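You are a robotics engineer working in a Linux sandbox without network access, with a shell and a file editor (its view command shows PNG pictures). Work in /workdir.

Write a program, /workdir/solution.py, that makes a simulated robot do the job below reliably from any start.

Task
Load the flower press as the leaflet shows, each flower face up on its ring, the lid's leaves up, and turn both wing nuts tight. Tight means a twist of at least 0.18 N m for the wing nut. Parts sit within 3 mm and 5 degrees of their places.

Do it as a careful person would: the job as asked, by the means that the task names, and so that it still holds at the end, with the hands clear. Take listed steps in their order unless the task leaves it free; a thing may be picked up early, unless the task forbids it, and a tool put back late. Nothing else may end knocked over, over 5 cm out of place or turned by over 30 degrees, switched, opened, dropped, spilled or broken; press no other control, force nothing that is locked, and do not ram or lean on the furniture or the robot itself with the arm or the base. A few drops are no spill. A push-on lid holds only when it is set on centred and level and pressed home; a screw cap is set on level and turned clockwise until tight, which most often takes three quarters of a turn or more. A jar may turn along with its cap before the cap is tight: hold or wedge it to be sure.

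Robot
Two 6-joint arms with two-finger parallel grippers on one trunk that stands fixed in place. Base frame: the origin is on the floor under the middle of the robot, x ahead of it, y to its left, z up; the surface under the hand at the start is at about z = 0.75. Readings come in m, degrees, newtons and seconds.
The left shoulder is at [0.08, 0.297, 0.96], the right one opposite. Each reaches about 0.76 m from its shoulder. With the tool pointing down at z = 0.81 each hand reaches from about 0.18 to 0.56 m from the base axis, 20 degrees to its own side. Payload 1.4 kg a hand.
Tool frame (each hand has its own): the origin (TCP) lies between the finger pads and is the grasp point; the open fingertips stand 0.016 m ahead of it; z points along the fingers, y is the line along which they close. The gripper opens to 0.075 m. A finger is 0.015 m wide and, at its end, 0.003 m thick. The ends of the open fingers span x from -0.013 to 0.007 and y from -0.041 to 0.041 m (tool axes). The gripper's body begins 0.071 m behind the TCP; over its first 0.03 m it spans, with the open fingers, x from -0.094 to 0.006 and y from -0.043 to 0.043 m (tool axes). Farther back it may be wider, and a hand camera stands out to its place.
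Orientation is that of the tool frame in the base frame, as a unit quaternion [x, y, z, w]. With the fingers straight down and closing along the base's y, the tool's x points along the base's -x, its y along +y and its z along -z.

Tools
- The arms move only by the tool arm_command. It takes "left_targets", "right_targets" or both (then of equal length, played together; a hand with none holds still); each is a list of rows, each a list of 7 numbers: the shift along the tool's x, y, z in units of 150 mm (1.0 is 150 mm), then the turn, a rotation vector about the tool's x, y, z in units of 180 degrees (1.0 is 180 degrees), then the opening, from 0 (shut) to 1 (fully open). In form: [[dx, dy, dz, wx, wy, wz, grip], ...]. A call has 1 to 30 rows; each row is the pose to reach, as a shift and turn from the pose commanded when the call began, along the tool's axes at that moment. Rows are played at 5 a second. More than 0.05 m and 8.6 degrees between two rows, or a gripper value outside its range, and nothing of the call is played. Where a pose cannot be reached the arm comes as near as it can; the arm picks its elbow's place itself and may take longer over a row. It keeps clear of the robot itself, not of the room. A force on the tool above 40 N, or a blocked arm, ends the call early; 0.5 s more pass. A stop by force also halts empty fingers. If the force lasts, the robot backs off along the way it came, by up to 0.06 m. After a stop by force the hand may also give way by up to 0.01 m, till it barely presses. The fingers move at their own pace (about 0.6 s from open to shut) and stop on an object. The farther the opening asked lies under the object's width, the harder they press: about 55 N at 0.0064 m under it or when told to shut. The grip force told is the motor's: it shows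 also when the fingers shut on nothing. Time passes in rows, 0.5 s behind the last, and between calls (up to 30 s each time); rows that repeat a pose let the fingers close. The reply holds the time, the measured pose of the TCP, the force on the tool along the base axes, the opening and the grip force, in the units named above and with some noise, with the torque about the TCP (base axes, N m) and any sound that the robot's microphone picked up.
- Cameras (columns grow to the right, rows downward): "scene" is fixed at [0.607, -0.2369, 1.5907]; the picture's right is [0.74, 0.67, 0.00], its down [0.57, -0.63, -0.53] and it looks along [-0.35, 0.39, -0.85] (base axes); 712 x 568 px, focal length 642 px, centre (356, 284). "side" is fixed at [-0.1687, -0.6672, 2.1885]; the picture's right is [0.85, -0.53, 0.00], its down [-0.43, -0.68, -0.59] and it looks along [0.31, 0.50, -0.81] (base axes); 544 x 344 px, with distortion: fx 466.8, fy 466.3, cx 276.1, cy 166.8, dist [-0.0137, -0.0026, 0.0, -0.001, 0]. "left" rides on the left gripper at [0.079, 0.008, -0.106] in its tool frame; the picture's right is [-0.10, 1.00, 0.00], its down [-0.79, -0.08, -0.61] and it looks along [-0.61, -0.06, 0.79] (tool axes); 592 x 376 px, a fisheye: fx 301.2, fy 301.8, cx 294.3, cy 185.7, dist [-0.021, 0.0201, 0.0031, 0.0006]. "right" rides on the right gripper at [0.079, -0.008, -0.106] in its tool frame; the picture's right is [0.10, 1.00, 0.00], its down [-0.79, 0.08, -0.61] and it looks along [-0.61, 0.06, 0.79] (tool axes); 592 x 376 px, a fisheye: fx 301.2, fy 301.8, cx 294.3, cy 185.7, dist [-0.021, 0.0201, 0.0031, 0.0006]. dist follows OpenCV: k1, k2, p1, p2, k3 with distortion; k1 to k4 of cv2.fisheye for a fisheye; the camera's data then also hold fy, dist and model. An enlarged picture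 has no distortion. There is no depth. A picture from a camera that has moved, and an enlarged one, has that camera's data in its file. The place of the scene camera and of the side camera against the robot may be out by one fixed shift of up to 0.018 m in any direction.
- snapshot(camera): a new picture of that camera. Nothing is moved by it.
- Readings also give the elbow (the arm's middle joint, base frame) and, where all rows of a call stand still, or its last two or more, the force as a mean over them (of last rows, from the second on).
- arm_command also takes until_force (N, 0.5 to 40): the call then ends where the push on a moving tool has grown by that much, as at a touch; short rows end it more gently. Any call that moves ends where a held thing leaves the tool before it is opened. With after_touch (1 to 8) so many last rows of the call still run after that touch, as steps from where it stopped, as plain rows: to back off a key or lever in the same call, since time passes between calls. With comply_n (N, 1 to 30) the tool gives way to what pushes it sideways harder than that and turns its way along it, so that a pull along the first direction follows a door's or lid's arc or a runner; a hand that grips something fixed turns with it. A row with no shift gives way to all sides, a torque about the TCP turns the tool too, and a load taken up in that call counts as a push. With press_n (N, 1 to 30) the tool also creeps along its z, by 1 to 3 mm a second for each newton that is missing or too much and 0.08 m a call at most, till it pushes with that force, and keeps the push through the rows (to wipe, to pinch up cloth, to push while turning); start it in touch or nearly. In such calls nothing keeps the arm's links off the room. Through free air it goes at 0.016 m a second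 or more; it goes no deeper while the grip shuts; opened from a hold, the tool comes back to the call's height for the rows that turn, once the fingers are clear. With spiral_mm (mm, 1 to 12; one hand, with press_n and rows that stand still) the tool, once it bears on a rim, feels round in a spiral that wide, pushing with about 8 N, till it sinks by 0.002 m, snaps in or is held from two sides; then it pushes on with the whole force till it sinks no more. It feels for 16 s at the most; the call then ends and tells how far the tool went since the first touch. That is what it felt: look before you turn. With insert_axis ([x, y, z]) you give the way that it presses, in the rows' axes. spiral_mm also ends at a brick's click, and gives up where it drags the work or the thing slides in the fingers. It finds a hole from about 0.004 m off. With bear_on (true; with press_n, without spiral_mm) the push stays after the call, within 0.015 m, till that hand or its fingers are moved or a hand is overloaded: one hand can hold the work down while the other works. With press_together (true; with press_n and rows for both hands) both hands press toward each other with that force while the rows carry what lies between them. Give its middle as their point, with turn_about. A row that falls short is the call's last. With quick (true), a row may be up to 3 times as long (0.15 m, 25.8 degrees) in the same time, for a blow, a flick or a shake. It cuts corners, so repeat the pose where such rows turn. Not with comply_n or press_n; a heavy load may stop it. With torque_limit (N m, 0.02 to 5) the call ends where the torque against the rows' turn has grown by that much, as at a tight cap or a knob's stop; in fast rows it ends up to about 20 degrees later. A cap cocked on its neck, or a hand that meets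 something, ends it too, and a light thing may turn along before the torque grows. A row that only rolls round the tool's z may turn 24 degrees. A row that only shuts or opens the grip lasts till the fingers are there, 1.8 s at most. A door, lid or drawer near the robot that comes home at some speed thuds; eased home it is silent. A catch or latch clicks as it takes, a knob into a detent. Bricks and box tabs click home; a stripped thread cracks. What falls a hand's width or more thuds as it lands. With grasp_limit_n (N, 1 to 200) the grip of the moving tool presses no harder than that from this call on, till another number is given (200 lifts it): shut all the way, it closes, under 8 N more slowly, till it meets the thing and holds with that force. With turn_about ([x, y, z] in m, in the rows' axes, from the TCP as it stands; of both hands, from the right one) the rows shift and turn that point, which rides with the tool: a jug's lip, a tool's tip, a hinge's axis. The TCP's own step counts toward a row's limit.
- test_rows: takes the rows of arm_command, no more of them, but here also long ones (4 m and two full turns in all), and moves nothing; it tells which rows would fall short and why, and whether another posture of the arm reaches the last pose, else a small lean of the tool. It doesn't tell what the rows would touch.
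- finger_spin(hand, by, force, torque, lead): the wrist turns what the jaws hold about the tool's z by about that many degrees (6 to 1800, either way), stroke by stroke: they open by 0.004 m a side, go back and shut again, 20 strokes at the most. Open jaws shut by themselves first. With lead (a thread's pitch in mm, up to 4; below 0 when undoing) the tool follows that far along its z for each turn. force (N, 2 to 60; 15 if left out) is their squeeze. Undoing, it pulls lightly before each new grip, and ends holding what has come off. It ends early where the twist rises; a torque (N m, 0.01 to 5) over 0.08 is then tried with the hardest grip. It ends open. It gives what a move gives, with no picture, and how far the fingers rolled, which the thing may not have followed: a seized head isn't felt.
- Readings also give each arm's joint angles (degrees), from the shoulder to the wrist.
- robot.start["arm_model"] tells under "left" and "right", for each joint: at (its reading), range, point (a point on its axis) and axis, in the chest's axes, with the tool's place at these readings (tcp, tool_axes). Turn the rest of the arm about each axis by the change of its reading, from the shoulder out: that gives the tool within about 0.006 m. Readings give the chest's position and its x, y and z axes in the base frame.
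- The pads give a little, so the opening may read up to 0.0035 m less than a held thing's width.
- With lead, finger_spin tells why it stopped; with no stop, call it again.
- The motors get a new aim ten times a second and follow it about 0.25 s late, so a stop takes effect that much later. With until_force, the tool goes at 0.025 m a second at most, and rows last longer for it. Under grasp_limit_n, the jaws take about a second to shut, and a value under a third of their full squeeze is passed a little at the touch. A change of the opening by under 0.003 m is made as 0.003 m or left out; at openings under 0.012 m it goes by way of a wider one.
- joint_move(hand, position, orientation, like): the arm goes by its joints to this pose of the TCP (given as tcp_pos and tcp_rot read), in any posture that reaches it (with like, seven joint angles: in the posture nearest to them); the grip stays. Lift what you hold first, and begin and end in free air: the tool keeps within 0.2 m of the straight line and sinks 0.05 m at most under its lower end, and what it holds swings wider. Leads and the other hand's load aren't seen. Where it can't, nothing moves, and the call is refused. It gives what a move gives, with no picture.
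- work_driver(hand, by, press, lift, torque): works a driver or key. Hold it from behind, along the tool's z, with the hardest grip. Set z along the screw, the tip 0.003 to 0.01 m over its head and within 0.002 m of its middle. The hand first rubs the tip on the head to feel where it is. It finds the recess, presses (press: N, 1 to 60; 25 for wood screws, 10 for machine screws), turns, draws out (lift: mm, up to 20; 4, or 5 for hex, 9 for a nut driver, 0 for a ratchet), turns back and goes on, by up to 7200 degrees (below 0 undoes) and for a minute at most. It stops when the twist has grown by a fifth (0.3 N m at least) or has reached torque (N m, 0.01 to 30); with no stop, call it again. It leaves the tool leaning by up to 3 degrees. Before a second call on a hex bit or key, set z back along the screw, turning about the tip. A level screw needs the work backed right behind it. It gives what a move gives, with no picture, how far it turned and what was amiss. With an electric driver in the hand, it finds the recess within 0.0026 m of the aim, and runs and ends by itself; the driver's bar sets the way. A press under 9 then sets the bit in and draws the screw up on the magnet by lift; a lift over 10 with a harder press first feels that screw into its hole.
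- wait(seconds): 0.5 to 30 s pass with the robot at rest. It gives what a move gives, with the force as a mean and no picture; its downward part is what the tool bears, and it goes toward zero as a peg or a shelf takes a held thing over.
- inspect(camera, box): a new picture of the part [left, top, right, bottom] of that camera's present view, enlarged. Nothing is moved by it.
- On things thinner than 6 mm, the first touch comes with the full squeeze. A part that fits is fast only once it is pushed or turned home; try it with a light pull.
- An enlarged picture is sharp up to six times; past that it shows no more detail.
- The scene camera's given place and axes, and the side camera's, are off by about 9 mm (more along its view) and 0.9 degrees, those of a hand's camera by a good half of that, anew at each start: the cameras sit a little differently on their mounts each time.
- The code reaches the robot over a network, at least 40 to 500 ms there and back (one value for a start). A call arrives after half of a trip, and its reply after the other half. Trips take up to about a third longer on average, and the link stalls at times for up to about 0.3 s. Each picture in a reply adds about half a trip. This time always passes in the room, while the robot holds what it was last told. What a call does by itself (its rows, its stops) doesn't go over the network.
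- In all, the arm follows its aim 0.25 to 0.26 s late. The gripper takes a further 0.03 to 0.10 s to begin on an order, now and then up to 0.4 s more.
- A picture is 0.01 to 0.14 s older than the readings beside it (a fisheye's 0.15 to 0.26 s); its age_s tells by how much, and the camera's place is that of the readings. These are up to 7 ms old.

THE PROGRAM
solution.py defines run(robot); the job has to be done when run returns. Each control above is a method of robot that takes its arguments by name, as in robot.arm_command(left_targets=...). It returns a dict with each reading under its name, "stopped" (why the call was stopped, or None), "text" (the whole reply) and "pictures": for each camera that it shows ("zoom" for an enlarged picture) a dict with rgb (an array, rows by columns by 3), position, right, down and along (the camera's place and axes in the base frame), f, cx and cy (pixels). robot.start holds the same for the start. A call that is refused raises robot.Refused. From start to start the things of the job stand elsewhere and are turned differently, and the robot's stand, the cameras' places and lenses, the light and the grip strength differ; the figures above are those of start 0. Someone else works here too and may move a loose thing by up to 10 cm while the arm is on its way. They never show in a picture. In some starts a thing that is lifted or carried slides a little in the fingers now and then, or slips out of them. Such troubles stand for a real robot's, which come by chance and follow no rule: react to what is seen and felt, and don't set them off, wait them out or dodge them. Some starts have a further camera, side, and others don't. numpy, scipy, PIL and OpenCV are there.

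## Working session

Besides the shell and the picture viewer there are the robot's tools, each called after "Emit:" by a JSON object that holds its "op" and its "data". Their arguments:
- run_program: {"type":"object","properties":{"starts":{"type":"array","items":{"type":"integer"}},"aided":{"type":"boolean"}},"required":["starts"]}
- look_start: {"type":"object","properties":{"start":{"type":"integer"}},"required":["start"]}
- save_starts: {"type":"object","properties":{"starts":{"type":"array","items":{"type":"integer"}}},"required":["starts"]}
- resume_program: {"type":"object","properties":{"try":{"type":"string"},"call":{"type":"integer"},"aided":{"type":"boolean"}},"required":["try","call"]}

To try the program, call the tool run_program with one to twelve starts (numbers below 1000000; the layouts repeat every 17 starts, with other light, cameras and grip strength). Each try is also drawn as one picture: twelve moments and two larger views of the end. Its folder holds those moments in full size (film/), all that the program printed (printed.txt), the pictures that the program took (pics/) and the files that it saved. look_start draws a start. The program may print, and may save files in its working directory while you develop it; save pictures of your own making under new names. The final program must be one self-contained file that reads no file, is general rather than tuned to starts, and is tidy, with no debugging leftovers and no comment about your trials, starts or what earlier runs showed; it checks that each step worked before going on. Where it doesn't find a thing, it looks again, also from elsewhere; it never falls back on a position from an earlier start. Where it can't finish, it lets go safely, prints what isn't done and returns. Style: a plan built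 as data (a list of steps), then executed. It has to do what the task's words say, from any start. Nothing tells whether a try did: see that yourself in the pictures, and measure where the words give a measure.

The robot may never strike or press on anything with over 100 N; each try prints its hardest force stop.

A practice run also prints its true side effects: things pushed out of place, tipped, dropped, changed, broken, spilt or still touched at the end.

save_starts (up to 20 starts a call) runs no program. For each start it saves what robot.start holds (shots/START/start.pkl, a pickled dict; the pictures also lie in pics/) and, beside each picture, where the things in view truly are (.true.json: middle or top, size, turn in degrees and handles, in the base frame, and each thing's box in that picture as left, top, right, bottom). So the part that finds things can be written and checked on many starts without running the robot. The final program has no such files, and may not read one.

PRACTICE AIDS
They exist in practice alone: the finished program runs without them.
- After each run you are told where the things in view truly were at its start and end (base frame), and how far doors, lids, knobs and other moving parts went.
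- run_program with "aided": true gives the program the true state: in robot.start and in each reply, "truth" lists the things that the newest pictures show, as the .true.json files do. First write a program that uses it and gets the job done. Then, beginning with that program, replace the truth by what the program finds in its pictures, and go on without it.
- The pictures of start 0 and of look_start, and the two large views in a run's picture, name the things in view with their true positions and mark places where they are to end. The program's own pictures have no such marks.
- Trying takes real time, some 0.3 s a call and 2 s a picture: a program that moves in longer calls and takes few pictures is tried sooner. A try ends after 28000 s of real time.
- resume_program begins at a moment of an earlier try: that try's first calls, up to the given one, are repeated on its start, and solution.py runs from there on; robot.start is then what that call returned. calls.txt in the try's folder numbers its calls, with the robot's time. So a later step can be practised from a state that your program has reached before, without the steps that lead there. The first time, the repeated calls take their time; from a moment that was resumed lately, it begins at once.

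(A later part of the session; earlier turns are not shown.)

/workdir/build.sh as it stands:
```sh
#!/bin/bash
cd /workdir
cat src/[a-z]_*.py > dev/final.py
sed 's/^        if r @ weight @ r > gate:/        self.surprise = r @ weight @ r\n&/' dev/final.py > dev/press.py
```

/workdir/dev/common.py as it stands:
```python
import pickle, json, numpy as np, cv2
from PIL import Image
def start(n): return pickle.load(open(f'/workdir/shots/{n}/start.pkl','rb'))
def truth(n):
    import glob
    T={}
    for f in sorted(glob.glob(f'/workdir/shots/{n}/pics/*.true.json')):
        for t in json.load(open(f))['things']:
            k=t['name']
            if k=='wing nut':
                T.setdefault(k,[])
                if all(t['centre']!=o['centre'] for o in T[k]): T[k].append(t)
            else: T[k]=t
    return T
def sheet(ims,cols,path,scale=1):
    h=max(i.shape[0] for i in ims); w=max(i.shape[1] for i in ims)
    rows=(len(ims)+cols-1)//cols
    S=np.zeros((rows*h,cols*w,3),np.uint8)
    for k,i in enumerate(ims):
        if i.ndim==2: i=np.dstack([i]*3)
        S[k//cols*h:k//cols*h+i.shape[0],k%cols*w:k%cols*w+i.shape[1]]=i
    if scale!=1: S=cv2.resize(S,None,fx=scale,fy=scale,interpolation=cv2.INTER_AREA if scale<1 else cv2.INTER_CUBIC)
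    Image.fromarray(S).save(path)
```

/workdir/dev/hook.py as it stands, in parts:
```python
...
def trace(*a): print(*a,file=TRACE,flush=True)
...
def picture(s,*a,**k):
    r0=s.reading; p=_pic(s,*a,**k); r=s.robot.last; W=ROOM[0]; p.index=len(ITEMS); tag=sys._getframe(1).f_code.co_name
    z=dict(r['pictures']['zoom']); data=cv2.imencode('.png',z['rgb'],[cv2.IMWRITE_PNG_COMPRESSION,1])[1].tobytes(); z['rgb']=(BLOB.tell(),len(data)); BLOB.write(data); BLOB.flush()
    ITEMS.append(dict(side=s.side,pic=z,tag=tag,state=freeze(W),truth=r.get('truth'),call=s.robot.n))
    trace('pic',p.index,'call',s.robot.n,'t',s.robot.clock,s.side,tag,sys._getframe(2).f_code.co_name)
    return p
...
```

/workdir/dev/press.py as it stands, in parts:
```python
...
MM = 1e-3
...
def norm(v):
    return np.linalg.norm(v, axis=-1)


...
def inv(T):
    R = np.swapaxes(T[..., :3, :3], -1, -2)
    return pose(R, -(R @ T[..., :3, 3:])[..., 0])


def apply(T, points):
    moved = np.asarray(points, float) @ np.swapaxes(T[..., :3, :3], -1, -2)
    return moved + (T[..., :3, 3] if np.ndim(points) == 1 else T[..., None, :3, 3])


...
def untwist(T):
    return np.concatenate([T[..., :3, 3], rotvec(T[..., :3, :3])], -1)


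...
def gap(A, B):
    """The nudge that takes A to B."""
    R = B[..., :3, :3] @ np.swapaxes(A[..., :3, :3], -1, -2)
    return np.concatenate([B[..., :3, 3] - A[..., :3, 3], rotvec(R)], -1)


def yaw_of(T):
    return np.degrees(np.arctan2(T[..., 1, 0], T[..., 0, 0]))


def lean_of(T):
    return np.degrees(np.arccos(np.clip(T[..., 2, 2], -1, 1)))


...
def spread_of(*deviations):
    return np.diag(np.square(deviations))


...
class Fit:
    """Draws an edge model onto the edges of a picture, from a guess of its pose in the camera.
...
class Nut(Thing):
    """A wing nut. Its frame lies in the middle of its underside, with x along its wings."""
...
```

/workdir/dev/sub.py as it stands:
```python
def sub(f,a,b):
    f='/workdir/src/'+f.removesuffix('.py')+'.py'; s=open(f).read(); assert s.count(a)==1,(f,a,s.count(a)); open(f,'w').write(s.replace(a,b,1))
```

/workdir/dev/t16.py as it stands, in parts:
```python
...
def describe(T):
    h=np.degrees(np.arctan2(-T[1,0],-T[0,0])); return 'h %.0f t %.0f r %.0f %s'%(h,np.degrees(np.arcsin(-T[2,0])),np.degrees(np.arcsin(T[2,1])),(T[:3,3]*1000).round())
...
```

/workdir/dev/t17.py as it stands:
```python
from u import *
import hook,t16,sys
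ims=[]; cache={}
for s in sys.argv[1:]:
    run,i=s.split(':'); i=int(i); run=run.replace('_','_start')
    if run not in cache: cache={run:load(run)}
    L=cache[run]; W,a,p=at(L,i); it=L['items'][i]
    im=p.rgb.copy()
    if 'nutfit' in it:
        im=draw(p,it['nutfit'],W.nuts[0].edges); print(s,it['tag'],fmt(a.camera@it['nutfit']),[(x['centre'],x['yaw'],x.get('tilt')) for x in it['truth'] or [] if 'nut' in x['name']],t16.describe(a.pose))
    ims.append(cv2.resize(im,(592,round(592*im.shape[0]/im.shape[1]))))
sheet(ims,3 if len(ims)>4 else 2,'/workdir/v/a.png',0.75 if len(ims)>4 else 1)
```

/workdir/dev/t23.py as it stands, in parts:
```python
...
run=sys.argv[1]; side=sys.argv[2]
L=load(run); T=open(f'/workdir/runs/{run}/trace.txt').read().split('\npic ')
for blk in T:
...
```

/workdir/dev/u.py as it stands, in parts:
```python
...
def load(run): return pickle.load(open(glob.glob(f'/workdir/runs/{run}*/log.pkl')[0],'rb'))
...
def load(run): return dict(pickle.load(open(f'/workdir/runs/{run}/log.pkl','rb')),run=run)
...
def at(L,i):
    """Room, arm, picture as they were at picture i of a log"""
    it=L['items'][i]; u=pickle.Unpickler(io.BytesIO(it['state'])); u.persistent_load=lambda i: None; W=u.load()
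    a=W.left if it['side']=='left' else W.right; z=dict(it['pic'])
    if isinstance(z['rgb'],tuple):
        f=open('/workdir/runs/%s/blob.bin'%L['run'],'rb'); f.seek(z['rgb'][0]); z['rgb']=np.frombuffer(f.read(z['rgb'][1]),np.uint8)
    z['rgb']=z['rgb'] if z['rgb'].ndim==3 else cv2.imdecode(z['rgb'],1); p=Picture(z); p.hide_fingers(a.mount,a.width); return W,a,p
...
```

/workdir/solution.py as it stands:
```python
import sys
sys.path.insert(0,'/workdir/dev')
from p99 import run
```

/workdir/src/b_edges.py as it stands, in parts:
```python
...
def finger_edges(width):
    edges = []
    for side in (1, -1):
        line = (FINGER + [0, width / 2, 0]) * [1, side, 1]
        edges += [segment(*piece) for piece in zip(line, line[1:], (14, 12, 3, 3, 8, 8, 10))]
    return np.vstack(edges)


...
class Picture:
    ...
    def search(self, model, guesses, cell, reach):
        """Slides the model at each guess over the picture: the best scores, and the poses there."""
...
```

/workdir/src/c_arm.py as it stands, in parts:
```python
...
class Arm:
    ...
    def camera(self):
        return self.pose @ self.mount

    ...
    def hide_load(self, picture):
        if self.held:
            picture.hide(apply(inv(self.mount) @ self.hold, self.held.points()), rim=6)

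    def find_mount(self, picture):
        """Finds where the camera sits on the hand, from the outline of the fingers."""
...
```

View /workdir/v/a.png

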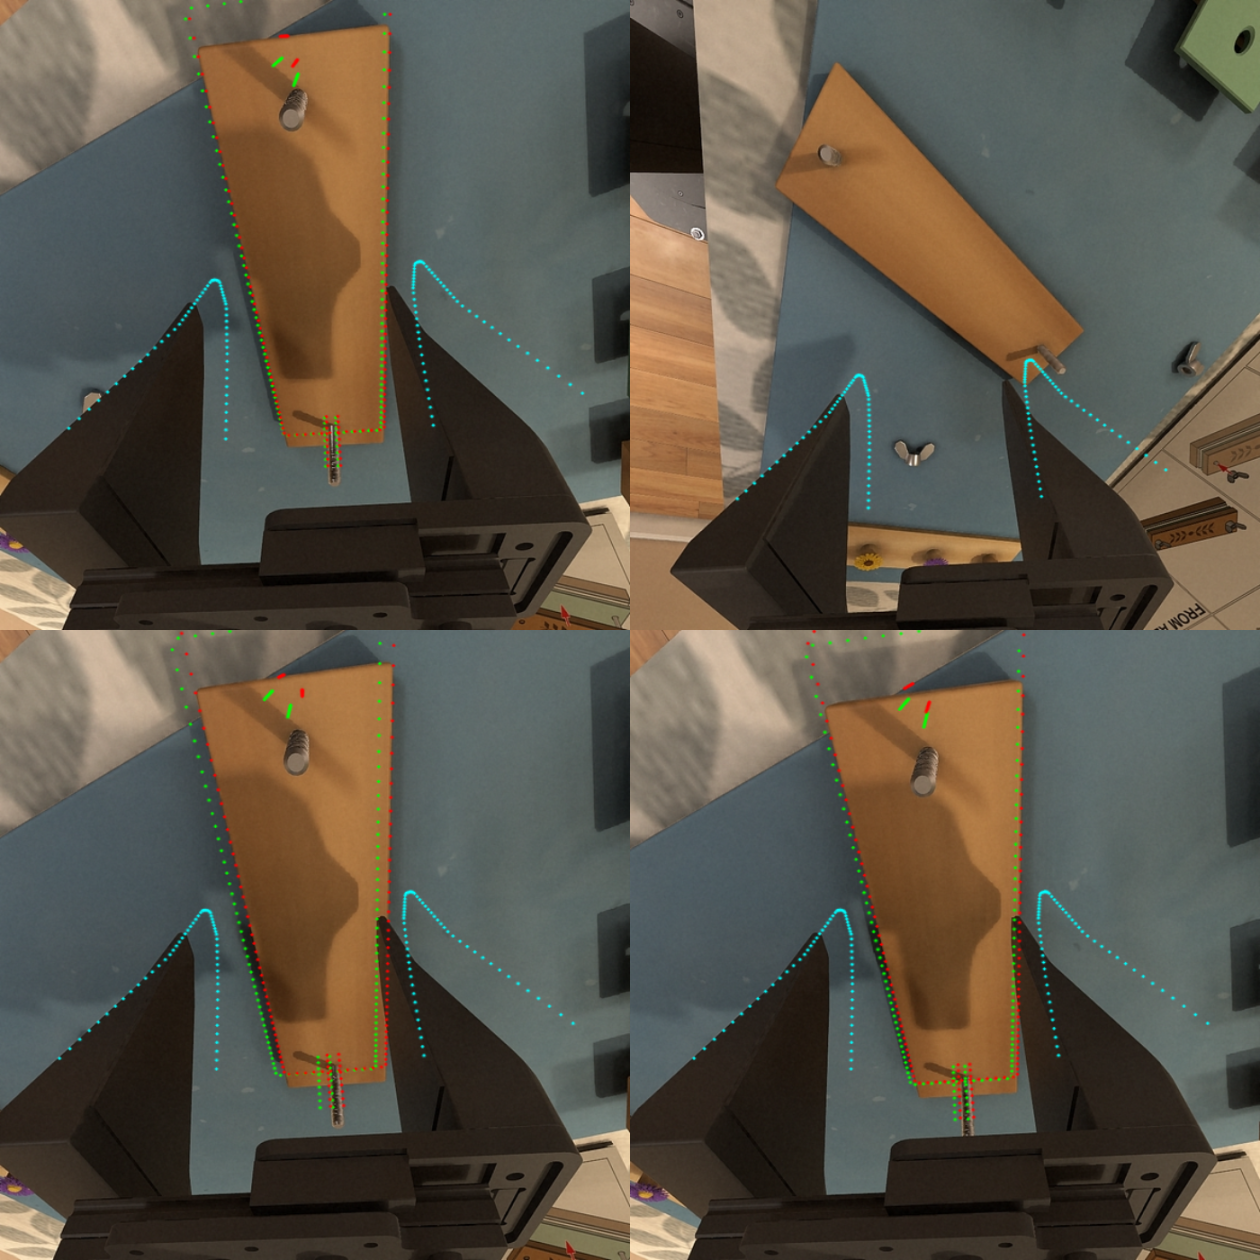

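```bash
cd /workdir/dev && cat > t49.py <<'E'
from u import *
import hook,sys,glob,os
rows=[]
for d in sorted(glob.glob('/workdir/runs/03[3-9]_*')+glob.glob('/workdir/runs/040_*')):
    if not os.path.exists(d+'/blob.bin'): continue
    try: L=load(os.path.basename(d))
    except Exception: continue
    for side in ('left','right'):
        ids=[i for i,it in enumerate(L['items']) if it['side']==side and it['tag']=='scan'][:2]
        res=[]
        for i in ids:
            W,a,p=at(L,i); p.hidden[:]=0; S=spread_of(*[0.005]*3,*[0.23]*3); m=lambda e:finger_edges(a.width)
            old=Fit(p,m,inv(a.told_mount),S,(30,20,12,8,5,3,2))
            t0=time.time()
            sc,po=p.search(m,inv(a.told_mount)[None],0.6*MM,0.02)
            new=Fit(p,m,po[0],S,(20,12,8,5,3,2))
            res.append((old,new,sc[0],time.time()-t0))
        o,n,sc,dt=res[0]
        print(os.path.basename(d),side[0],'old %.2f new %.2f (%.2f) second %.2f %.2f'%(o.match,n.match,sc,res[-1][0].match,res[-1][1].match),(untwist(inv(a.told_mount)@inv(n.pose))*hook.K).round(1),'diff %.1f'%(norm(gap(o.pose,n.pose)[:3])*1000),'rep %.1f'%(norm(gap(res[-1][1].pose,n.pose)[:3])*1000),flush=True)
E
python t49.py > /tmp/t49.txt; rm -f trace.txt blob.bin; wc -l /tmp/t49.txt; sort -k4 /tmp/t49.txt | head -14; echo; sort -k6 /tmp/t49.txt | head -6; echo; awk '{print $NF, $0}' /tmp/t49.txt | sort -rn | head -5;  awk '{print $(NF-2), $0}' /tmp/t49.txt | sort -rn | head -5
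```

```text
92 /tmp/t49.txt
040_start99 l old 0.69 new 1.00 (0.63) second 0.98 0.98 [ 8.8 -2.7  2.   0.3 -0.1 -0. ] diff 12.6 rep 0.1
038_start80 l old 0.96 new 0.95 (0.77) second 0.99 0.99 [ 1.4  1.3 -0.9  0.2 -0.2 -0. ] diff 0.0 rep 0.5
036_start72 r old 0.97 new 0.97 (0.57) second 0.99 0.99 [-1.7  4.1 -6.6 -0.1 -0.2  0.1] diff 0.0 rep 0.0
033_start65 l old 0.97 new 0.97 (0.69) second 1.00 1.00 [ 3.6  4.1  2.9 -0.4  0.1  0.3] diff 0.0 rep 0.5
036_start80 l old 0.97 new 0.97 (0.77) second 1.00 1.00 [ 1.4  1.4 -0.9  0.2 -0.2 -0. ] diff 0.0 rep 0.5
033_start62 l old 0.98 new 0.97 (0.61) second 1.00 1.00 [ 0.  -1.  -4.  -0.2  0.1  0. ] diff 0.0 rep 0.1
038_start85 r old 0.98 new 0.98 (0.45) second 1.00 1.00 [ 2.8 -1.2 13.4  0.   0.3  0.3] diff 0.0 rep 0.1
035_start79 l old 0.98 new 0.98 (0.50) second 1.00 1.00 [ 3.   4.1  5.3 -0.3 -0.1 -0. ] diff 0.0 rep 0.2
035_start72 r old 0.98 new 0.98 (0.59) second 0.99 0.99 [-1.7  4.1 -6.6 -0.1 -0.2  0.1] diff 0.0 rep 0.0
038_start80 r old 0.98 new 0.98 (0.60) second 0.99 0.99 [ 1.   1.7  4.4 -0.2  0.  -0.1] diff 0.0 rep 0.1
033_start58 l old 0.98 new 0.98 (0.60) second 1.00 1.00 [-0.2 -0.  -5.5  0.1  0.1 -0.2] diff 0.0 rep 0.3
036_start73 r old 0.98 new 0.98 (0.71) second 1.00 1.00 [ 0.7 -1.3 -3.7 -0.3 -0.1 -0.1] diff 0.0 rep 0.1
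033_start51 r old 0.99 new 0.99 (0.44) second 0.98 0.98 [  0.   -0.2 -11.8   0.3   0.1   0.2] diff 0.0 rep 0.0
033_start53 l old 0.99 new 0.99 (0.46) second 0.99 0.99 [3.7 4.6 7.  0.1 0.1 0.1] diff 0.0 rep 0.1

038_start80 l old 0.96 new 0.95 (0.77) second 0.99 0.99 [ 1.4  1.3 -0.9  0.2 -0.2 -0. ] diff 0.0 rep 0.5
036_start72 r old 0.97 new 0.97 (0.57) second 0.99 0.99 [-1.7  4.1 -6.6 -0.1 -0.2  0.1] diff 0.0 rep 0.0
033_start62 l old 0.98 new 0.97 (0.61) second 1.00 1.00 [ 0.  -1.  -4.  -0.2  0.1  0. ] diff 0.0 rep 0.1
033_start65 l old 0.97 new 0.97 (0.69) second 1.00 1.00 [ 3.6  4.1  2.9 -0.4  0.1  0.3] diff 0.0 rep 0.5
036_start80 l old 0.97 new 0.97 (0.77) second 1.00 1.00 [ 1.4  1.4 -0.9  0.2 -0.2 -0. ] diff 0.0 rep 0.5
038_start85 r old 0.98 new 0.98 (0.45) second 1.00 1.00 [ 2.8 -1.2 13.4  0.   0.3  0.3] diff 0.0 rep 0.1

0.5 040_start93 l old 1.00 new 1.00 (0.51) second 1.00 1.00 [-0.8  2.9 -7.3  0.2 -0.2 -0. ] diff 0.0 rep 0.5
0.5 038_start83 l old 1.00 new 1.00 (0.76) second 1.00 1.00 [ 0.9  6.3 -2.7  0.  -0.  -0.2] diff 0.0 rep 0.5
0.5 038_start80 l old 0.96 new 0.95 (0.77) second 0.99 0.99 [ 1.4  1.3 -0.9  0.2 -0.2 -0. ] diff 0.0 rep 0.5
0.5 036_start80 l old 0.97 new 0.97 (0.77) second 1.00 1.00 [ 1.4  1.4 -0.9  0.2 -0.2 -0. ] diff 0.0 rep 0.5
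0.5 033_start65 l old 0.97 new 0.97 (0.69) second 1.00 1.00 [ 3.6  4.1  2.9 -0.4  0.1  0.3] diff 0.0 rep 0.5
12.6 040_start99 l old 0.69 new 1.00 (0.63) second 0.98 0.98 [ 8.8 -2.7  2.   0.3 -0.1 -0. ] diff 12.6 rep 0.1
0.0 040_start99 r old 1.00 new 1.00 (0.66) second 1.00 1.00 [ 1.4  0.4 -4.6 -0.3  0.1  0.2] diff 0.0 rep 0.1
0.0 040_start98 r old 1.00 new 1.00 (0.55) second 1.00 1.00 [ 2.8 -5.3  5.4  0.4 -0.  -0.1] diff 0.0 rep 0.1
0.0 040_start98 l old 1.00 new 1.00 (0.52) second 0.99 0.99 [3.1 1.7 5.7 0.2 0.2 0.6] diff 0.0 rep 0.1
0.0 040_start97 r old 0.99 new 0.99 (0.51) second 0.98 0.99 [ 4.5  1.   5.1  0.  -0.1  0.2] diff 0.0 rep 0.0
```

```bash
cd /workdir && python - <<'E'
import sys; sys.path.insert(0,'dev')
from sub import sub
sub('c_arm','''        picture.hidden[:] = 0
        fit = Fit(picture, lambda eye: finger_edges(self.width), inv(self.told_mount),
                  spread_of(*[0.005] * 3, *[0.23] * 3), (30, 20, 12, 8, 5, 3, 2))
        if fit.match > 0.5:
            self.mount = inv(fit.pose)
''','''        picture.hidden[:], edges = 0, finger_edges(self.width)
        guess = picture.search(lambda eye: edges, inv(self.told_mount)[None], 0.6 * MM, 0.02)[1][0]
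        fit = Fit(picture, lambda eye: edges, guess, spread_of(*[0.005] * 3, *[0.23] * 3),
                  (20, 12, 8, 5, 3, 2))
        if fit.match > 0.87:
            self.mount = inv(fit.pose)
''')
sub('g_sight','''            arm.find_mount(picture)
        arm.hide_load(picture)
''','''            arm.find_mount(picture)
        if arm.mount is arm.told_mount:
            return
        arm.hide_load(picture)
''')
sub('f_room','''        self.belief.x, self.belief.P = (part.copy() for part in self.prior)
''','''        for arm in self.arms:
            arm.mount = arm.told_mount
        self.belief.x, self.belief.P = (part.copy() for part in self.prior)
''')
E
./build.sh; cat > dev/t50.py <<'E'
"""nut pictures of a run: believed vs true"""
from u import *
import hook,t16,sys,re
run=sys.argv[1].replace('_','_start'); a0,a1=map(int,sys.argv[2].split('-')); L=load(run)
tr=open(f'/workdir/runs/{run}/trace.txt').read().split('\npic ')
blocks={int(b.split()[0]):b for b in tr[1:]}
for i in range(a0,min(a1,len(L['items']))):
    it=L['items'][i]; b=blocks.get(i,'')
    if 'nutfit' in it:
        W,a,p=at(L,i); T=a.camera@it['nutfit']; m=apply(T,Nut.MIDDLE)
        t=sorted([(norm(m-x['centre']),x['centre'],x['yaw'],x.get('tilt')) for x in it['truth'] or [] if 'nut' in x['name']])
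        if len(sys.argv)>3 and (not t or t[0][0]>.04): continue
        print(i,a.side[0],it['tag'],re.findall(r'nut score ([\d.]+)',b),'fit',(m*1000).round(),'y%.0f l%.0f'%(yaw_of(T),lean_of(T)),'true',t[0][1:] if t else '',t16.describe(a.pose),'w%.0f'%(a.width*1000))
    for x in re.findall(r'Trouble.*|Done.*',b): print('   ',x[:110])
E
cd dev; python t50.py 040_96 38-140 near; python t50.py 040_100 0-140 near | head -30; rm -f trace.txt blob.bin
```

```text
    Done: put on the green pad. [8 min]
    Done: put on the lid, leaves up. [9 min]
48 l confirm ['0.25'] fit [595.  43. 762.] y89 l160 true ([0.597, 0.043, 0.759], 94.0, 148) h -90 t 45 r 4 [594.  51. 804.] w29
    Trouble (stand the left wing nut up): the wing nut is not where it was. [9 min]
49 l spot_nut ['0.41', '0.47'] fit [597.  42. 762.] y94 l147 true ([0.597, 0.043, 0.759], 94.0, 148) h -135 t -12 r 10 [540.  22. 841.] w29
50 l spot_nut ['0.49', '0.51'] fit [596.  41. 762.] y-3 l149 true ([0.597, 0.043, 0.759], 94.0, 148) h -135 t -12 r 20 [530.  33. 826.] w29
51 l confirm ['0.39'] fit [594.  44. 765.] y-10 l151 true ([0.597, 0.043, 0.759], 94.0, 148) h -5 t 30 r -4 [584.  48. 811.] w29
    Trouble (stand the left wing nut up): the fingers have missed the wing nut. [10 min]
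52 l spot_nut ['0.39', '0.46'] fit [594.  37. 768.] y76 l153 true ([0.598, 0.041, 0.759], 98.0, 142) h 90 t -12 r -9 [583.  99. 833.] w28
53 l spot_nut ['0.46', '0.50'] fit [595.  38. 767.] y80 l149 true ([0.598, 0.041, 0.759], 98.0, 142) h 75 t -12 r -19 [584. 103. 833.] w28
    Trouble (stand the left wing nut up): the wing nut is nowhere to be seen. [20 min]
103 l spot_nut ['0.49', '0.52'] fit [595.  37. 759.] y87 l160 true ([0.598, 0.041, 0.759], 98.0, 142) h 90 t -12 r -10 [584. 102. 838.] w28
104 l spot_nut ['0.44', '0.46'] fit [593.  46. 771.] y110 l155 true ([0.598, 0.041, 0.759], 98.0, 142) h 75 t -12 r -19 [583. 103. 830.] w28
105 l confirm ['0.25'] fit [596.  36. 766.] y93 l159 true ([0.598, 0.041, 0.759], 98.0, 142) h 90 t -15 r -10 [588.  40. 806.] w28
    Trouble (stand the left wing nut up): the wing nut is not where it was. [21 min]
112 l spot_nut ['0.45', '0.44'] fit [595.  41. 759.] y108 l161 true ([0.598, 0.041, 0.759], 98.0, 142) h 90 t -12 r -10 [590.  88. 841.] w28
113 l spot_nut ['0.51', '0.54'] fit [598.  39. 761.] y99 l153 true ([0.598, 0.041, 0.759], 98.0, 142) h 75 t -12 r -19 [589.  94. 832.] w28
114 l confirm ['0.37'] fit [598.  40. 762.] y109 l149 true ([0.598, 0.041, 0.759], 98.0, 142) h -60 t 30 r 4 [592.  45. 805.] w31
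    Trouble (stand the left wing nut up): the wing nut is not where it was. [22 min]
115 l spot_nut ['0.50', '0.49'] fit [599.  40. 763.] y98 l141 true ([0.598, 0.041, 0.759], 98.0, 142) h -135 t -12 r 10 [542.  18. 835.] w31
116 l spot_nut ['0.49', '0.47'] fit [599.  44. 762.] y52 l142 true ([0.598, 0.041, 0.759], 98.0, 142) h -135 t -12 r 20 [532.  29. 828.] w31
117 l confirm ['0.45'] fit [599.  43. 761.] y99 l141 true ([0.598, 0.041, 0.759], 98.0, 142) h 10 t 45 r -0 [594.  41. 795.] w48
118 l see_load ['0.56'] fit [597.  42. 770.] y100 l142 true ([0.598, 0.041, 0.768], 99.0, 142) h 11 t 45 r -0 [595.  42. 777.] w33
119 r spot_nut ['0.66'] fit [435. -24. 765.] y-40 l112 true ([0.435, -0.024, 0.764], -40.0, 112) h -60 t -12 r 0 [468. -75. 831.] w38
120 l confirm ['0.61'] fit [434. -24. 764.] y-40 l112 true ([0.435, -0.024, 0.764], -40.0, 112) h 50 t 45 r 0 [425. -32. 801.] w48
121 l see_load ['0.35'] fit [433. -25. 778.] y-39 l109 true ([0.435, -0.024, 0.777], -39.0, 112) h 49 t 46 r -0 [428. -31. 788.] w33
    Trouble (stand the left wing nut up): the wing nut does not sit well in the fingers. [25 min]
122 r spot_nut ['0.66'] fit [430. -27. 763.] y-85 l113 true ([0.43, -0.027, 0.764], -85.0, 112) h -60 t -12 r 0 [465. -78. 831.] w38
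123 l confirm ['0.18'] fit [431. -22. 768.] y-85 l110 true ([0.43, -0.027, 0.764], -85.0, 112) h 5 t 51 r 0 [416. -30. 801.] w48
    Trouble (stand the left wing nut up): the wing nut is not where it was. [26 min]
124 r spot_nut ['0.66'] fit [430. -27. 763.] y-85 l113 true ([0.43, -0.027, 0.764], -85.0, 112) h -60 t -12 r 0 [461. -79. 831.] w38
125 l confirm ['0.66'] fit [429. -28. 765.] y-84 l112 true ([0.43, -0.027, 0.764], -85.0, 112) h -85 t 15 r 0 [432. -26. 804.] w34
126 l see_load ['0.58'] fit [427. -28. 778.] y-68 l99 true ([0.428, -0.029, 0.778], -69.0, 100) h -84 t 15 r 0 [431. -26. 790.] w13
127 r spot_nut ['0.73'] fit [454. -61. 765.] y-52 l101 true ([0.453, -0.062, 0.764], -52.0, 101) h -60 t -12 r -0 [ 489. -114.  830.] w38
128 l confirm ['0.73'] fit [454. -62. 764.] y-52 l100 true ([0.453, -0.062, 0.764], -52.0, 101) h 35 t 38 r -0 [444. -67. 805.] w48
129 l see_load ['0.73'] fit [455. -64. 776.] y-50 l112 true ([0.455, -0.064, 0.776], -50.0, 112) h 35 t 38 r -0 [448. -69. 788.] w33
130 r spot_nut ['0.66'] fit [455. -64. 765.] y-54 l112 true ([0.454, -0.064, 0.764], -55.0, 112) h -60 t -12 r 0 [ 491. -114.  832.] w38
131 l confirm ['0.76'] fit [454. -66. 764.] y-54 l113 true ([0.454, -0.064, 0.764], -55.0, 112) h 35 t 51 r -0 [445. -73. 801.] w48
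132 l see_load ['0.68'] fit [456. -69. 778.] y-46 l108 true ([0.456, -0.068, 0.777], -46.0, 108) h 36 t 52 r -1 [447. -75. 788.] w33
133 r spot_nut ['0.71'] fit [454.   0. 771.] y147 l0 true ([0.454, 0.0, 0.769], -33.0, 0) h -45 t -12 r 10 [489. -54. 830.] w38
    Done: stand the left wing nut up. [30 min]
134 r spot_nut ['0.78'] fit [ 526. -182.  765.] y152 l113 true ([0.524, -0.182, 0.764], 152.0, 112) h -90 t -12 r -0 [ 533. -244.  829.] w38
135 r confirm ['0.79'] fit [ 527. -181.  767.] y152 l112 true ([0.524, -0.182, 0.764], 152.0, 112) h 65 t -0 r 0 [ 527. -180.  801.] w48
136 r see_load ['0.66'] fit [ 528. -183.  782.] y151 l110 true ([0.526, -0.182, 0.78], 151.0, 110) h 65 t 1 r -0 [ 530. -179.  793.] w33
137 r spot_nut ['0.73'] fit [ 476. -142.  765.] y-169 l113 true ([0.476, -0.141, 0.764], -169.0, 112) h 105 t -12 r -0 [457. -80. 829.] w45
138 r confirm ['0.71'] fit [ 476. -142.  765.] y-169 l113 true ([0.476, -0.141, 0.764], -169.0, 112) h 100 t -31 r 0 [ 477. -137.  804.] w48
139 r see_load ['0.65'] fit [ 476. -142.  778.] y-169 l111 true ([0.476, -0.142, 0.778], -169.0, 110) h 100 t -32 r -0 [ 475. -138.  791.] w33
6 l spot_nut ['0.70'] fit [439.  79. 765.] y32 l112 true ([0.438, 0.079, 0.764], 32.0, 112) h 60 t -12 r 0 [478. 120. 836.] w75
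24 r spot_nut ['0.31'] fit [ 589. -243.  761.] y12 l146 true ([0.593, -0.239, 0.759], 13.0, 141) h -90 t -12 r 10 [ 582. -314.  834.] w75
40 r spot_nut ['0.27'] fit [ 619. -226.  773.] y4 l4 true ([0.593, -0.239, 0.759], 13.0, 141) h -105 t -12 r 10 [ 617. -277.  831.] w75
48 r spot_nut ['0.28'] fit [ 584. -239.  764.] y-111 l144 true ([0.593, -0.239, 0.759], 13.0, 141) h -105 t -12 r 0 [ 559. -298.  829.] w75
    Trouble (find all the parts): the wing nut is nowhere to be seen. [14 min]
    Trouble (find all the parts): the wing nut is nowhere to be seen. [19 min]
109 r spot_nut ['0.68'] fit [ 595. -239.  760.] y13 l140 true ([0.593, -0.239, 0.759], 13.0, 141) h -90 t -12 r 10 [ 591. -293.  832.] w75
    Done: find all the parts. [21 min]
    Done: set the press within reach of both hands. [21 min]
    Done: find the front of the press. [22 min]
    Done: put on the white pad, rings up. [23 min]
    Done: lay the pink flower on its ring. [23 min]
    Done: lay the yellow flower on its ring. [24 min]
    Done: lay the purple flower on its ring. [25 min]
    Done: check all three flowers. [25 min]
    Done: put on the green pad. [26 min]
```

```bash
cd /workdir/dev && python t17.py 040_96:48 040_96:49 040_96:52 040_96:121 040_96:123 040_100:24 040_100:40 040_100:48 040_100:109 > /dev/null; rm -f trace.txt blob.bin
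```

```text
(no output)
```

View /workdir/v/a.png

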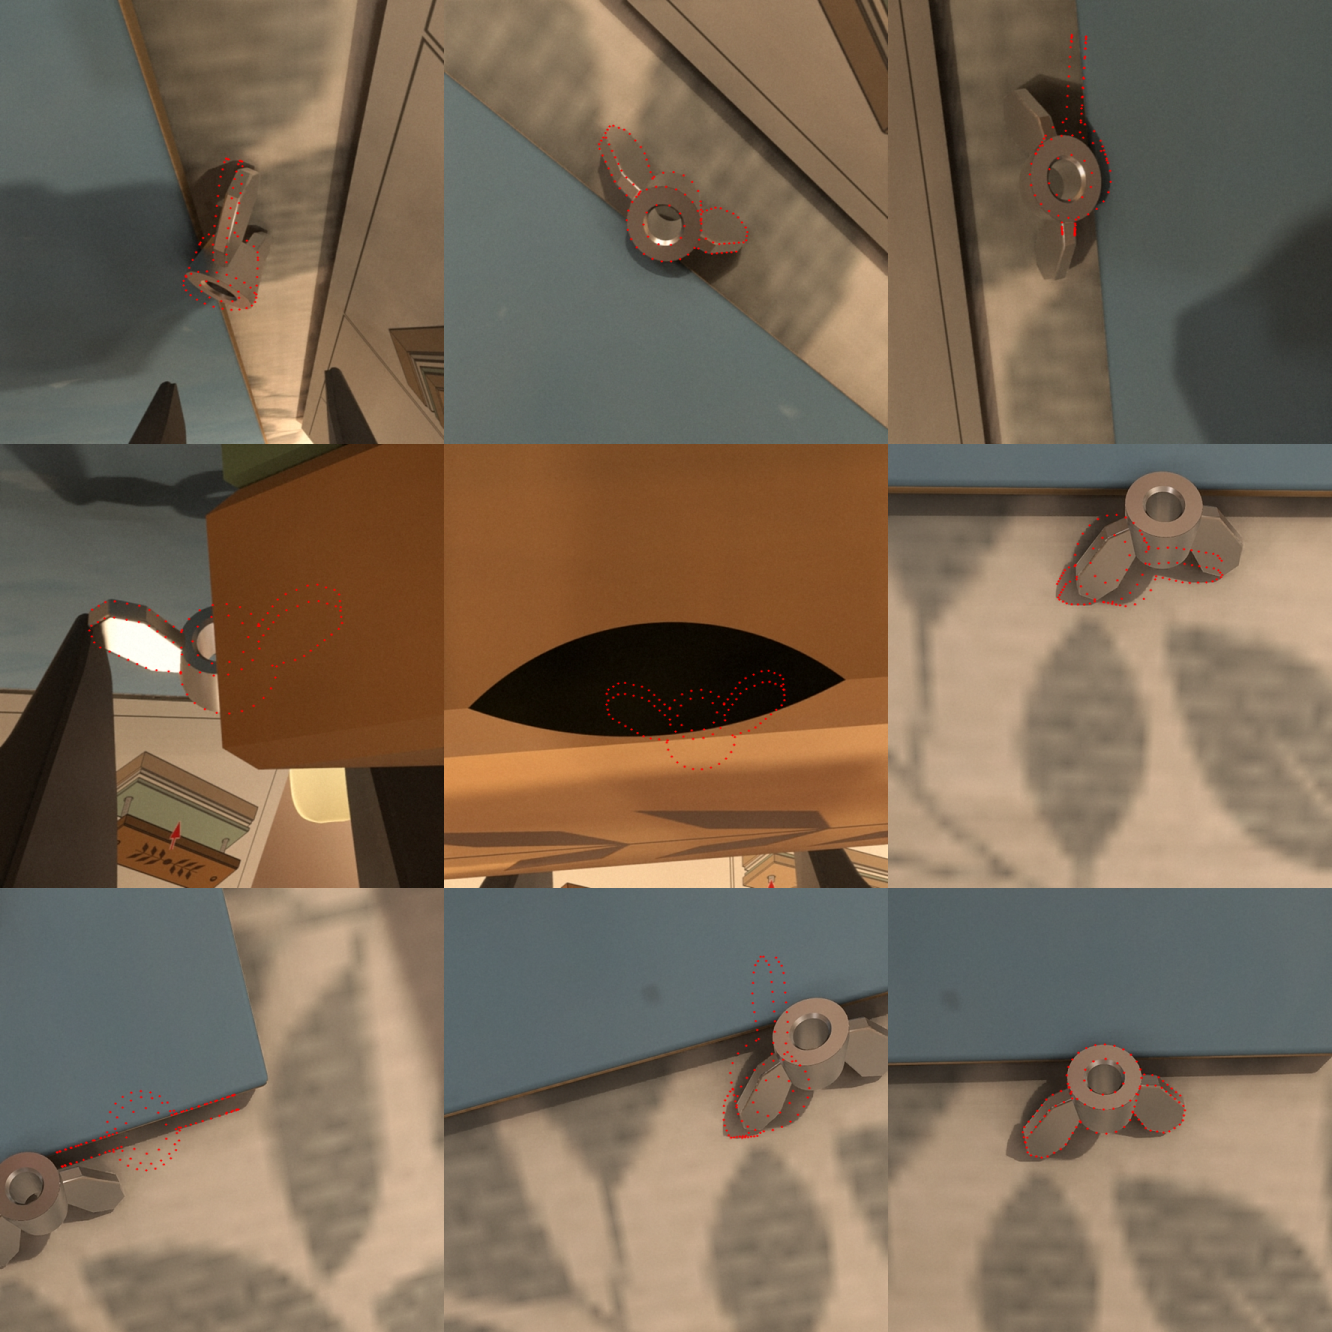

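```bash
cd /workdir && ls src dev && wc -l src/* && cat src/j_nuts.py
```

```text
dev:
__pycache__
armdata.pkl
base.py
bundle.py
common.py
e1.py
e10.py
e11.py
e12.py
e13.py
e14.py
e15.py
e16.py
e17.py
e18.py
e2.py
e3.py
e4.py
e5.py
e6.py
e7.py
e8.py
e9.py
ed.py
fake.py
final.py
final_039.py
full.py
hook.py
lint.py
log.pkl
m1.py
m2.py
m3.py
m4.py
m5.py
m6.py
m7.py
m8.py
m9.py
mkset.py
nutset.pkl
p12.py
p40.py
p41.py
p42.py
p43.py
p99.py
press.py
press_033.py
sub.py
t1.py
t10.py
t11.py
t12.py
t13.py
t14.py
t15.py
t16.py
t17.py
t18.py
t19.py
t2.py
t20.py
t21.py
t22.py
t23.py
t24.py
t25.py
t26.py
t27.py
t28.py
t29.py
t3.py
t30.py
t31.py
t32.py
t33.py
t34.py
t35.py
t36.py
t37.py
t38.py
t39.py
t4.py
t40.py
t41.py
t42.py
t43.py
t44.py
t45.py
t46.py
t47.py
t48.py
t49.py
t5.py
t50.py
t6.py
t7.py
t8.py
t9.py
troubles.sh
u.py
vis.py
vision.py

src:
a_geometry.py
b_edges.py
c_arm.py
d_things.py
f_room.py
g_sight.py
h_hands.py
i_steps.py
j_nuts.py
k_turn.py
l_plan.py
  229 src/a_geometry.py
  275 src/b_edges.py
  253 src/c_arm.py
  170 src/d_things.py
  163 src/f_room.py
  308 src/g_sight.py
  105 src/h_hands.py
  220 src/i_steps.py
  146 src/j_nuts.py
  206 src/k_turn.py
   78 src/l_plan.py
 2153 total


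# ------------------------------------------------------------------------- standing the nuts up
# A pinch is the two points of a nut that the pads meet, and how far askew it may be taken.

BY_TIPS = MM * np.array([[-17, 0, 14], [17, 0, 14]]), 9.0
BY_FACES = MM * np.array([[0, 0, 0], [0, 0, 9.2]]), 28.0
BY_SIDES = MM * np.array([[0, -6.5, 4.6], [0, 6.5, 4.6]]), 18.0
FINGER_END = MM * vec([6, 0, -6, -12.5, -19, -26], 0, [15.5, 15.5, 15.5, 7.5, 0, -8])
TILTS, STANDING_LEAN = np.linspace(-33, 53, 18), 36


def pad_depth(points):
    """How far points in the tool frame lie within the outline of the pads."""
    x, z = points[..., 0], points[..., 2]
    return np.minimum(np.minimum(5.6 * MM - x, FINGERTIP - z), 0.771 * x - 0.637 * z + 14.3 * MM)


def pinches(room, nut, pinch):
    """Tool poses that pinch a nut so: poses, the nut's width in each, costs, and floor contact."""
    contacts, tolerance = apply(nut.pose, pinch[0]), pinch[1]
    headings, tilts, rolls, offsets = grid(range(0, 360, 5), (-31, -25, -15, 0, 15, 30, 38, 45, 51),
                                           range(-15, 16, 5), MM * np.arange(-6, 7, 2))
    tools = hand(contacts.mean(0), headings, tilts, rolls)
    askew = np.degrees(np.arccos(abs(tools[:, :3, 1] @ unit(contacts[1] - contacts[0])) - 1e-9))
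    near = askew < 1.5 * tolerance
    tools, askew, rolls = tools[near], askew[near], rolls[near]
    across = apply(inv(tools) @ nut.pose, nut.rims[:, :3])[..., 1]
    widths = np.ptp(across, axis=1)
    tools = (shift(z=-0.006) @ pose(p=offsets[near, None] * unit(tools[:, :3, 0] * [1, 1, 0]))
             @ tools @ shift(y=across.min(1) + widths / 2, z=-FINGERTIP))
    lift = np.zeros(len(tools))
    for spread in (widths + 0.02, widths + 0.008, norm(contacts[1] - contacts[0])):
        for side in (-0.5, 0.5):
            ends = apply(tools @ shift(y=side * spread), FINGER_END)
            lift = np.maximum(lift, (room.floor_under(ends, rim=2 * MM) - ends[..., 2]).max(1))
    tools = shift(z=lift) @ tools
    depth = pad_depth(apply(inv(tools), contacts)).min(1)
    cost = (askew / tolerance) ** 2 + (rolls / 12) ** 2 + 6 * np.maximum(0, 1 - depth / 0.004) ** 2
    held = depth > 0.5 * MM
    return tools[held], widths[held], cost[held], lift[held] > 0


def off_rest(nuts, standing):
    """By how many degrees nuts at these poses are off standing, or off lying on their side."""
    rests = rx([0] if standing else [Nut.LYING, -Nut.LYING])[:, 2]
    return np.degrees(np.arccos(np.clip(nuts[..., 2, :3] @ rests.T, -1, 1))).min(-1)


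def standing_lean(holds):
    """How near to upright the hand can bring nuts that it holds like this, just over the board."""
    return off_rest(hand(np.zeros(3), 0, TILTS)[:, None] @ holds, True).min(0)


def from_above(nuts):
    """The tool poses that hold upright nuts by their wing tips."""
    return nuts @ hand(UP * (0.007 + FINGERTIP), 90)


def pick_nut(room, nut, user):
    """Picks a nut up, if possible so that it can then be stood on its foot."""
    tools, widths, cost, touch = map(np.concatenate, zip(*[
        pinches(room, nut, pinch) for pinch in (BY_TIPS, BY_FACES, BY_SIDES)]))
    lean = standing_lean(inv(tools) @ nut.pose)
    cost = cost + np.where(lean < STANDING_LEAN, lean / 30, 8)
    eyes = apply(shift(z=HOVER) @ tools, user.mount[:3, 3])
    sight = nut.middle + np.linspace(0.08, 0.6, 12)[:, None, None] * (eyes - nut.middle)
    cost += 5 * (sight[..., 2] < room.floor_under(sight) + 0.003).any(0)
    for failed in nut.tried:
        cost += 6 * np.exp(-(norm(gap(failed, tools)[:, 3:]) / 25) ** 2)
    options = []
    for arm in room.arms:
        best, total = room.choose(arm, [tools, shift(z=HOVER) @ tools], cost + (arm is not user),
                                  -0.003, tries=1500, without=[nut, *room.arms], opening=0.048)
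        options.append((total, arm, best))
    _, arm, best = min(options, key=lambda option: option[0])
    if best is None:
        nut.lose()
        raise Setback(f"neither hand can take the {nut.name}")
    nut.tried.append(tools[best])
    room.take(arm, nut, tools[best], MODERATE, widths[best], touch[best])
    room.see_load(arm, turned=24)
    nut.tried.clear()
    return arm


def settings(room, arm, standing):
    """Tool poses that set the held nut on a free part of the board, and their costs."""
    attitudes = hand(np.zeros(3), 0, *grid(TILTS, (-10, -5, 0, 5, 10)))
    off = off_rest(attitudes @ arm.hold, standing) + 20 * abs(attitudes[:, 2, 1])
    attitudes = attitudes @ pose(p=-apply(arm.hold, Nut.MIDDLE))
    points = np.vstack([apply(arm.hold, arm.held.rims[:, :3]), fingertips(arm.width)])
    attitudes = shift(z=-apply(attitudes, points)[..., 2].min(1)) @ attitudes
    places = room.places(0.02)
    space = room.space(arm.held, pose(p=places))
    place, heading, attitude = np.int32(
        grid(np.flatnonzero(space > 0.025), range(0, 360, 15), np.argsort(off)[:4]))
    tools = pose(rz(heading), places[place]) @ attitudes[attitude]
    cost = (off[attitude] / 4 + 8 * np.maximum(0, 1 - space[place] / 0.06) ** 2
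            + norm(gap(arm.pose, tools) * [2, 2, 0, 0.003, 0.003, 0.003]))
    reached = arm.slack(tools) > 2
    return tools[reached], cost[reached]


def retakings(nuts, standing):
    """The two likeliest tool poses for taking each nut again, once it has come to rest."""
    places = apply(nuts, Nut.MIDDLE) * [1, 1, 0] + UP * BOARD_TOP
    if standing:
        return [from_above(pose(rz(yaw_of(nuts) + flip), places)) for flip in (0, 180)]
    wings = np.degrees(np.arctan2(nuts[:, 1, 2], nuts[:, 0, 2]))
    return [hand(places + 0.016 * UP, wings + flip, tilt) for flip, tilt in ((0, -31), (180, 50))]


def put_nut(room, arm, user):
    """Stands the held nut where the user can take it, or else lays it down more handily."""
    nut, standing = arm.held, standing_lean(arm.hold[None])[0] < STANDING_LEAN + 4
    tools, cost = settings(room, arm, standing)
    again = np.concatenate(retakings(tools @ arm.hold, standing))
    cost = np.tile(cost, 2) + 10 * np.maximum(0, 1 - user.slack(again) / 12) ** 2
    few = np.argsort(cost)[:2500]
    tools, clear = tools[few % len(tools)], room.clearance(user, again[few], 0.05, room.arms)
    best, _ = room.choose(arm, [tools, shift(z=HOVER) @ tools],
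                          cost[few] + 1000 * np.maximum(0, 0.002 - clear), -0.001, tries=1200,
                          without=room.arms, opening=0.046)
    if best is None:
        raise Setback(f"there is no place for the {nut.name}")
    room.travel(arm, shift(z=0.014) @ tools[best])
    arm.settle(shift(z=0.006) @ tools[best], 3 * MM, 1.5 * MM)
    arm.slide(shift(z=-0.5 * MM) @ tools[best], 0.003)
    arm.release()
    nut.lose()


def stand_nut(room, user):
    """Brings an arm's nut to stand on its foot. Returns the pose in which that arm can take it."""
    nut = user.nut
    for _ in range(5):
        room.locate(nut)
        tools = from_above(upright(nut.pose) @ pose(rz([0, 180])))
        if lean_of(nut.pose) < STANDING:
            best, _ = room.choose(user, [tools, shift(z=HOVER) @ tools], np.zeros(2),
                                  without=[nut, *room.arms], opening=0.048)
            if best is not None:
                return tools[best]
        put_nut(room, pick_nut(room, nut, user), user)
    raise Setback(f"the {nut.name} does not come to stand")
```

```bash
cd /workdir && cat src/l_plan.py && cat build.sh mk.sh
```

```text
# -------------------------------------------------------------------------------------- the job

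TRIES = 8


def clear_hands(room):
    for arm in room.arms:
        arm.back_off()
    for arm in room.arms:
        room.park(arm)


def make_plan(room):
    """The steps of the job: what each is to achieve, its function, and further arguments."""
    return [
        ("find all the parts", look_round),
        ("set the press within reach of both hands", site_press),
        ("find the front of the press", find_front),
        ("put on the white pad, rings up", thread_plate, room.white),
        *[(f"lay the {flower.name} on its ring", lay_flower, flower) for flower in room.flowers],
        ("check all three flowers", check_flowers),
        ("put on the green pad", thread_plate, room.green),
        ("put on the lid, leaves up", thread_plate, room.lid),
        *[(f"stand the {arm.side} wing nut up", stand_nut, arm) for arm in room.arms],
        *[(f"screw on the {arm.side} wing nut", screw_on, arm) for arm in room.arms],
        ("turn both wing nuts tight", tighten_both),
        ("take the hands clear", clear_hands),
    ]


def let_go(room):
    """Frees both hands: they draw back from the press, and lay down what they carry."""
    for arm in room.arms:
        with contextlib.suppress(Setback, room.robot.Refused):
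            arm.back_off()
    for arm in room.arms:
        with contextlib.suppress(Setback, room.robot.Refused):
            arm.slide(room.raised(arm, arm.pose, min(arm.pose[2, 3] + HOVER, 0.87)))
    for arm in room.arms:
        if arm.held:
            room.set_down(arm)


def start_afresh(room):
    """Finds the board anew with both hands, in case something has been seen wrongly."""
    clear_hands(room)
    room.forget()
    for arm in room.arms:
        room.survey(arm)


def carry_out(room, aim, step, *arguments):
    """Tries a step until it comes off, and tells whether it has."""
    for attempt in range(TRIES):
        try:
            if attempt:
                let_go(room)
            if attempt == TRIES // 2:
                start_afresh(room)
            step(room, *arguments)
            print(f"Done: {aim}.")
            return True
        except Exception as trouble:
            print(f"Trouble ({aim}): {trouble}.")
    return False


def run(robot):
    room = Room(robot)
    plan = make_plan(room)
    while plan and carry_out(room, *plan[0]):
        del plan[0]
    if plan:
        carry_out(room, "let go safely", let_go)
        carry_out(room, "take the hands clear", clear_hands)
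        print("Not done: " + "; ".join(aim for aim, *_ in plan) + ".")
#!/bin/bash
cd /workdir
cat src/[a-z]_*.py > dev/final.py
sed 's/^        if r @ weight @ r > gate:/        self.surprise = r @ weight @ r\n&/' dev/final.py > dev/press.py
#!/bin/bash
printf "import sys\nsys.path.insert(0,'/workdir/dev')\nfrom $1 import run\n" > /workdir/solution.py
```

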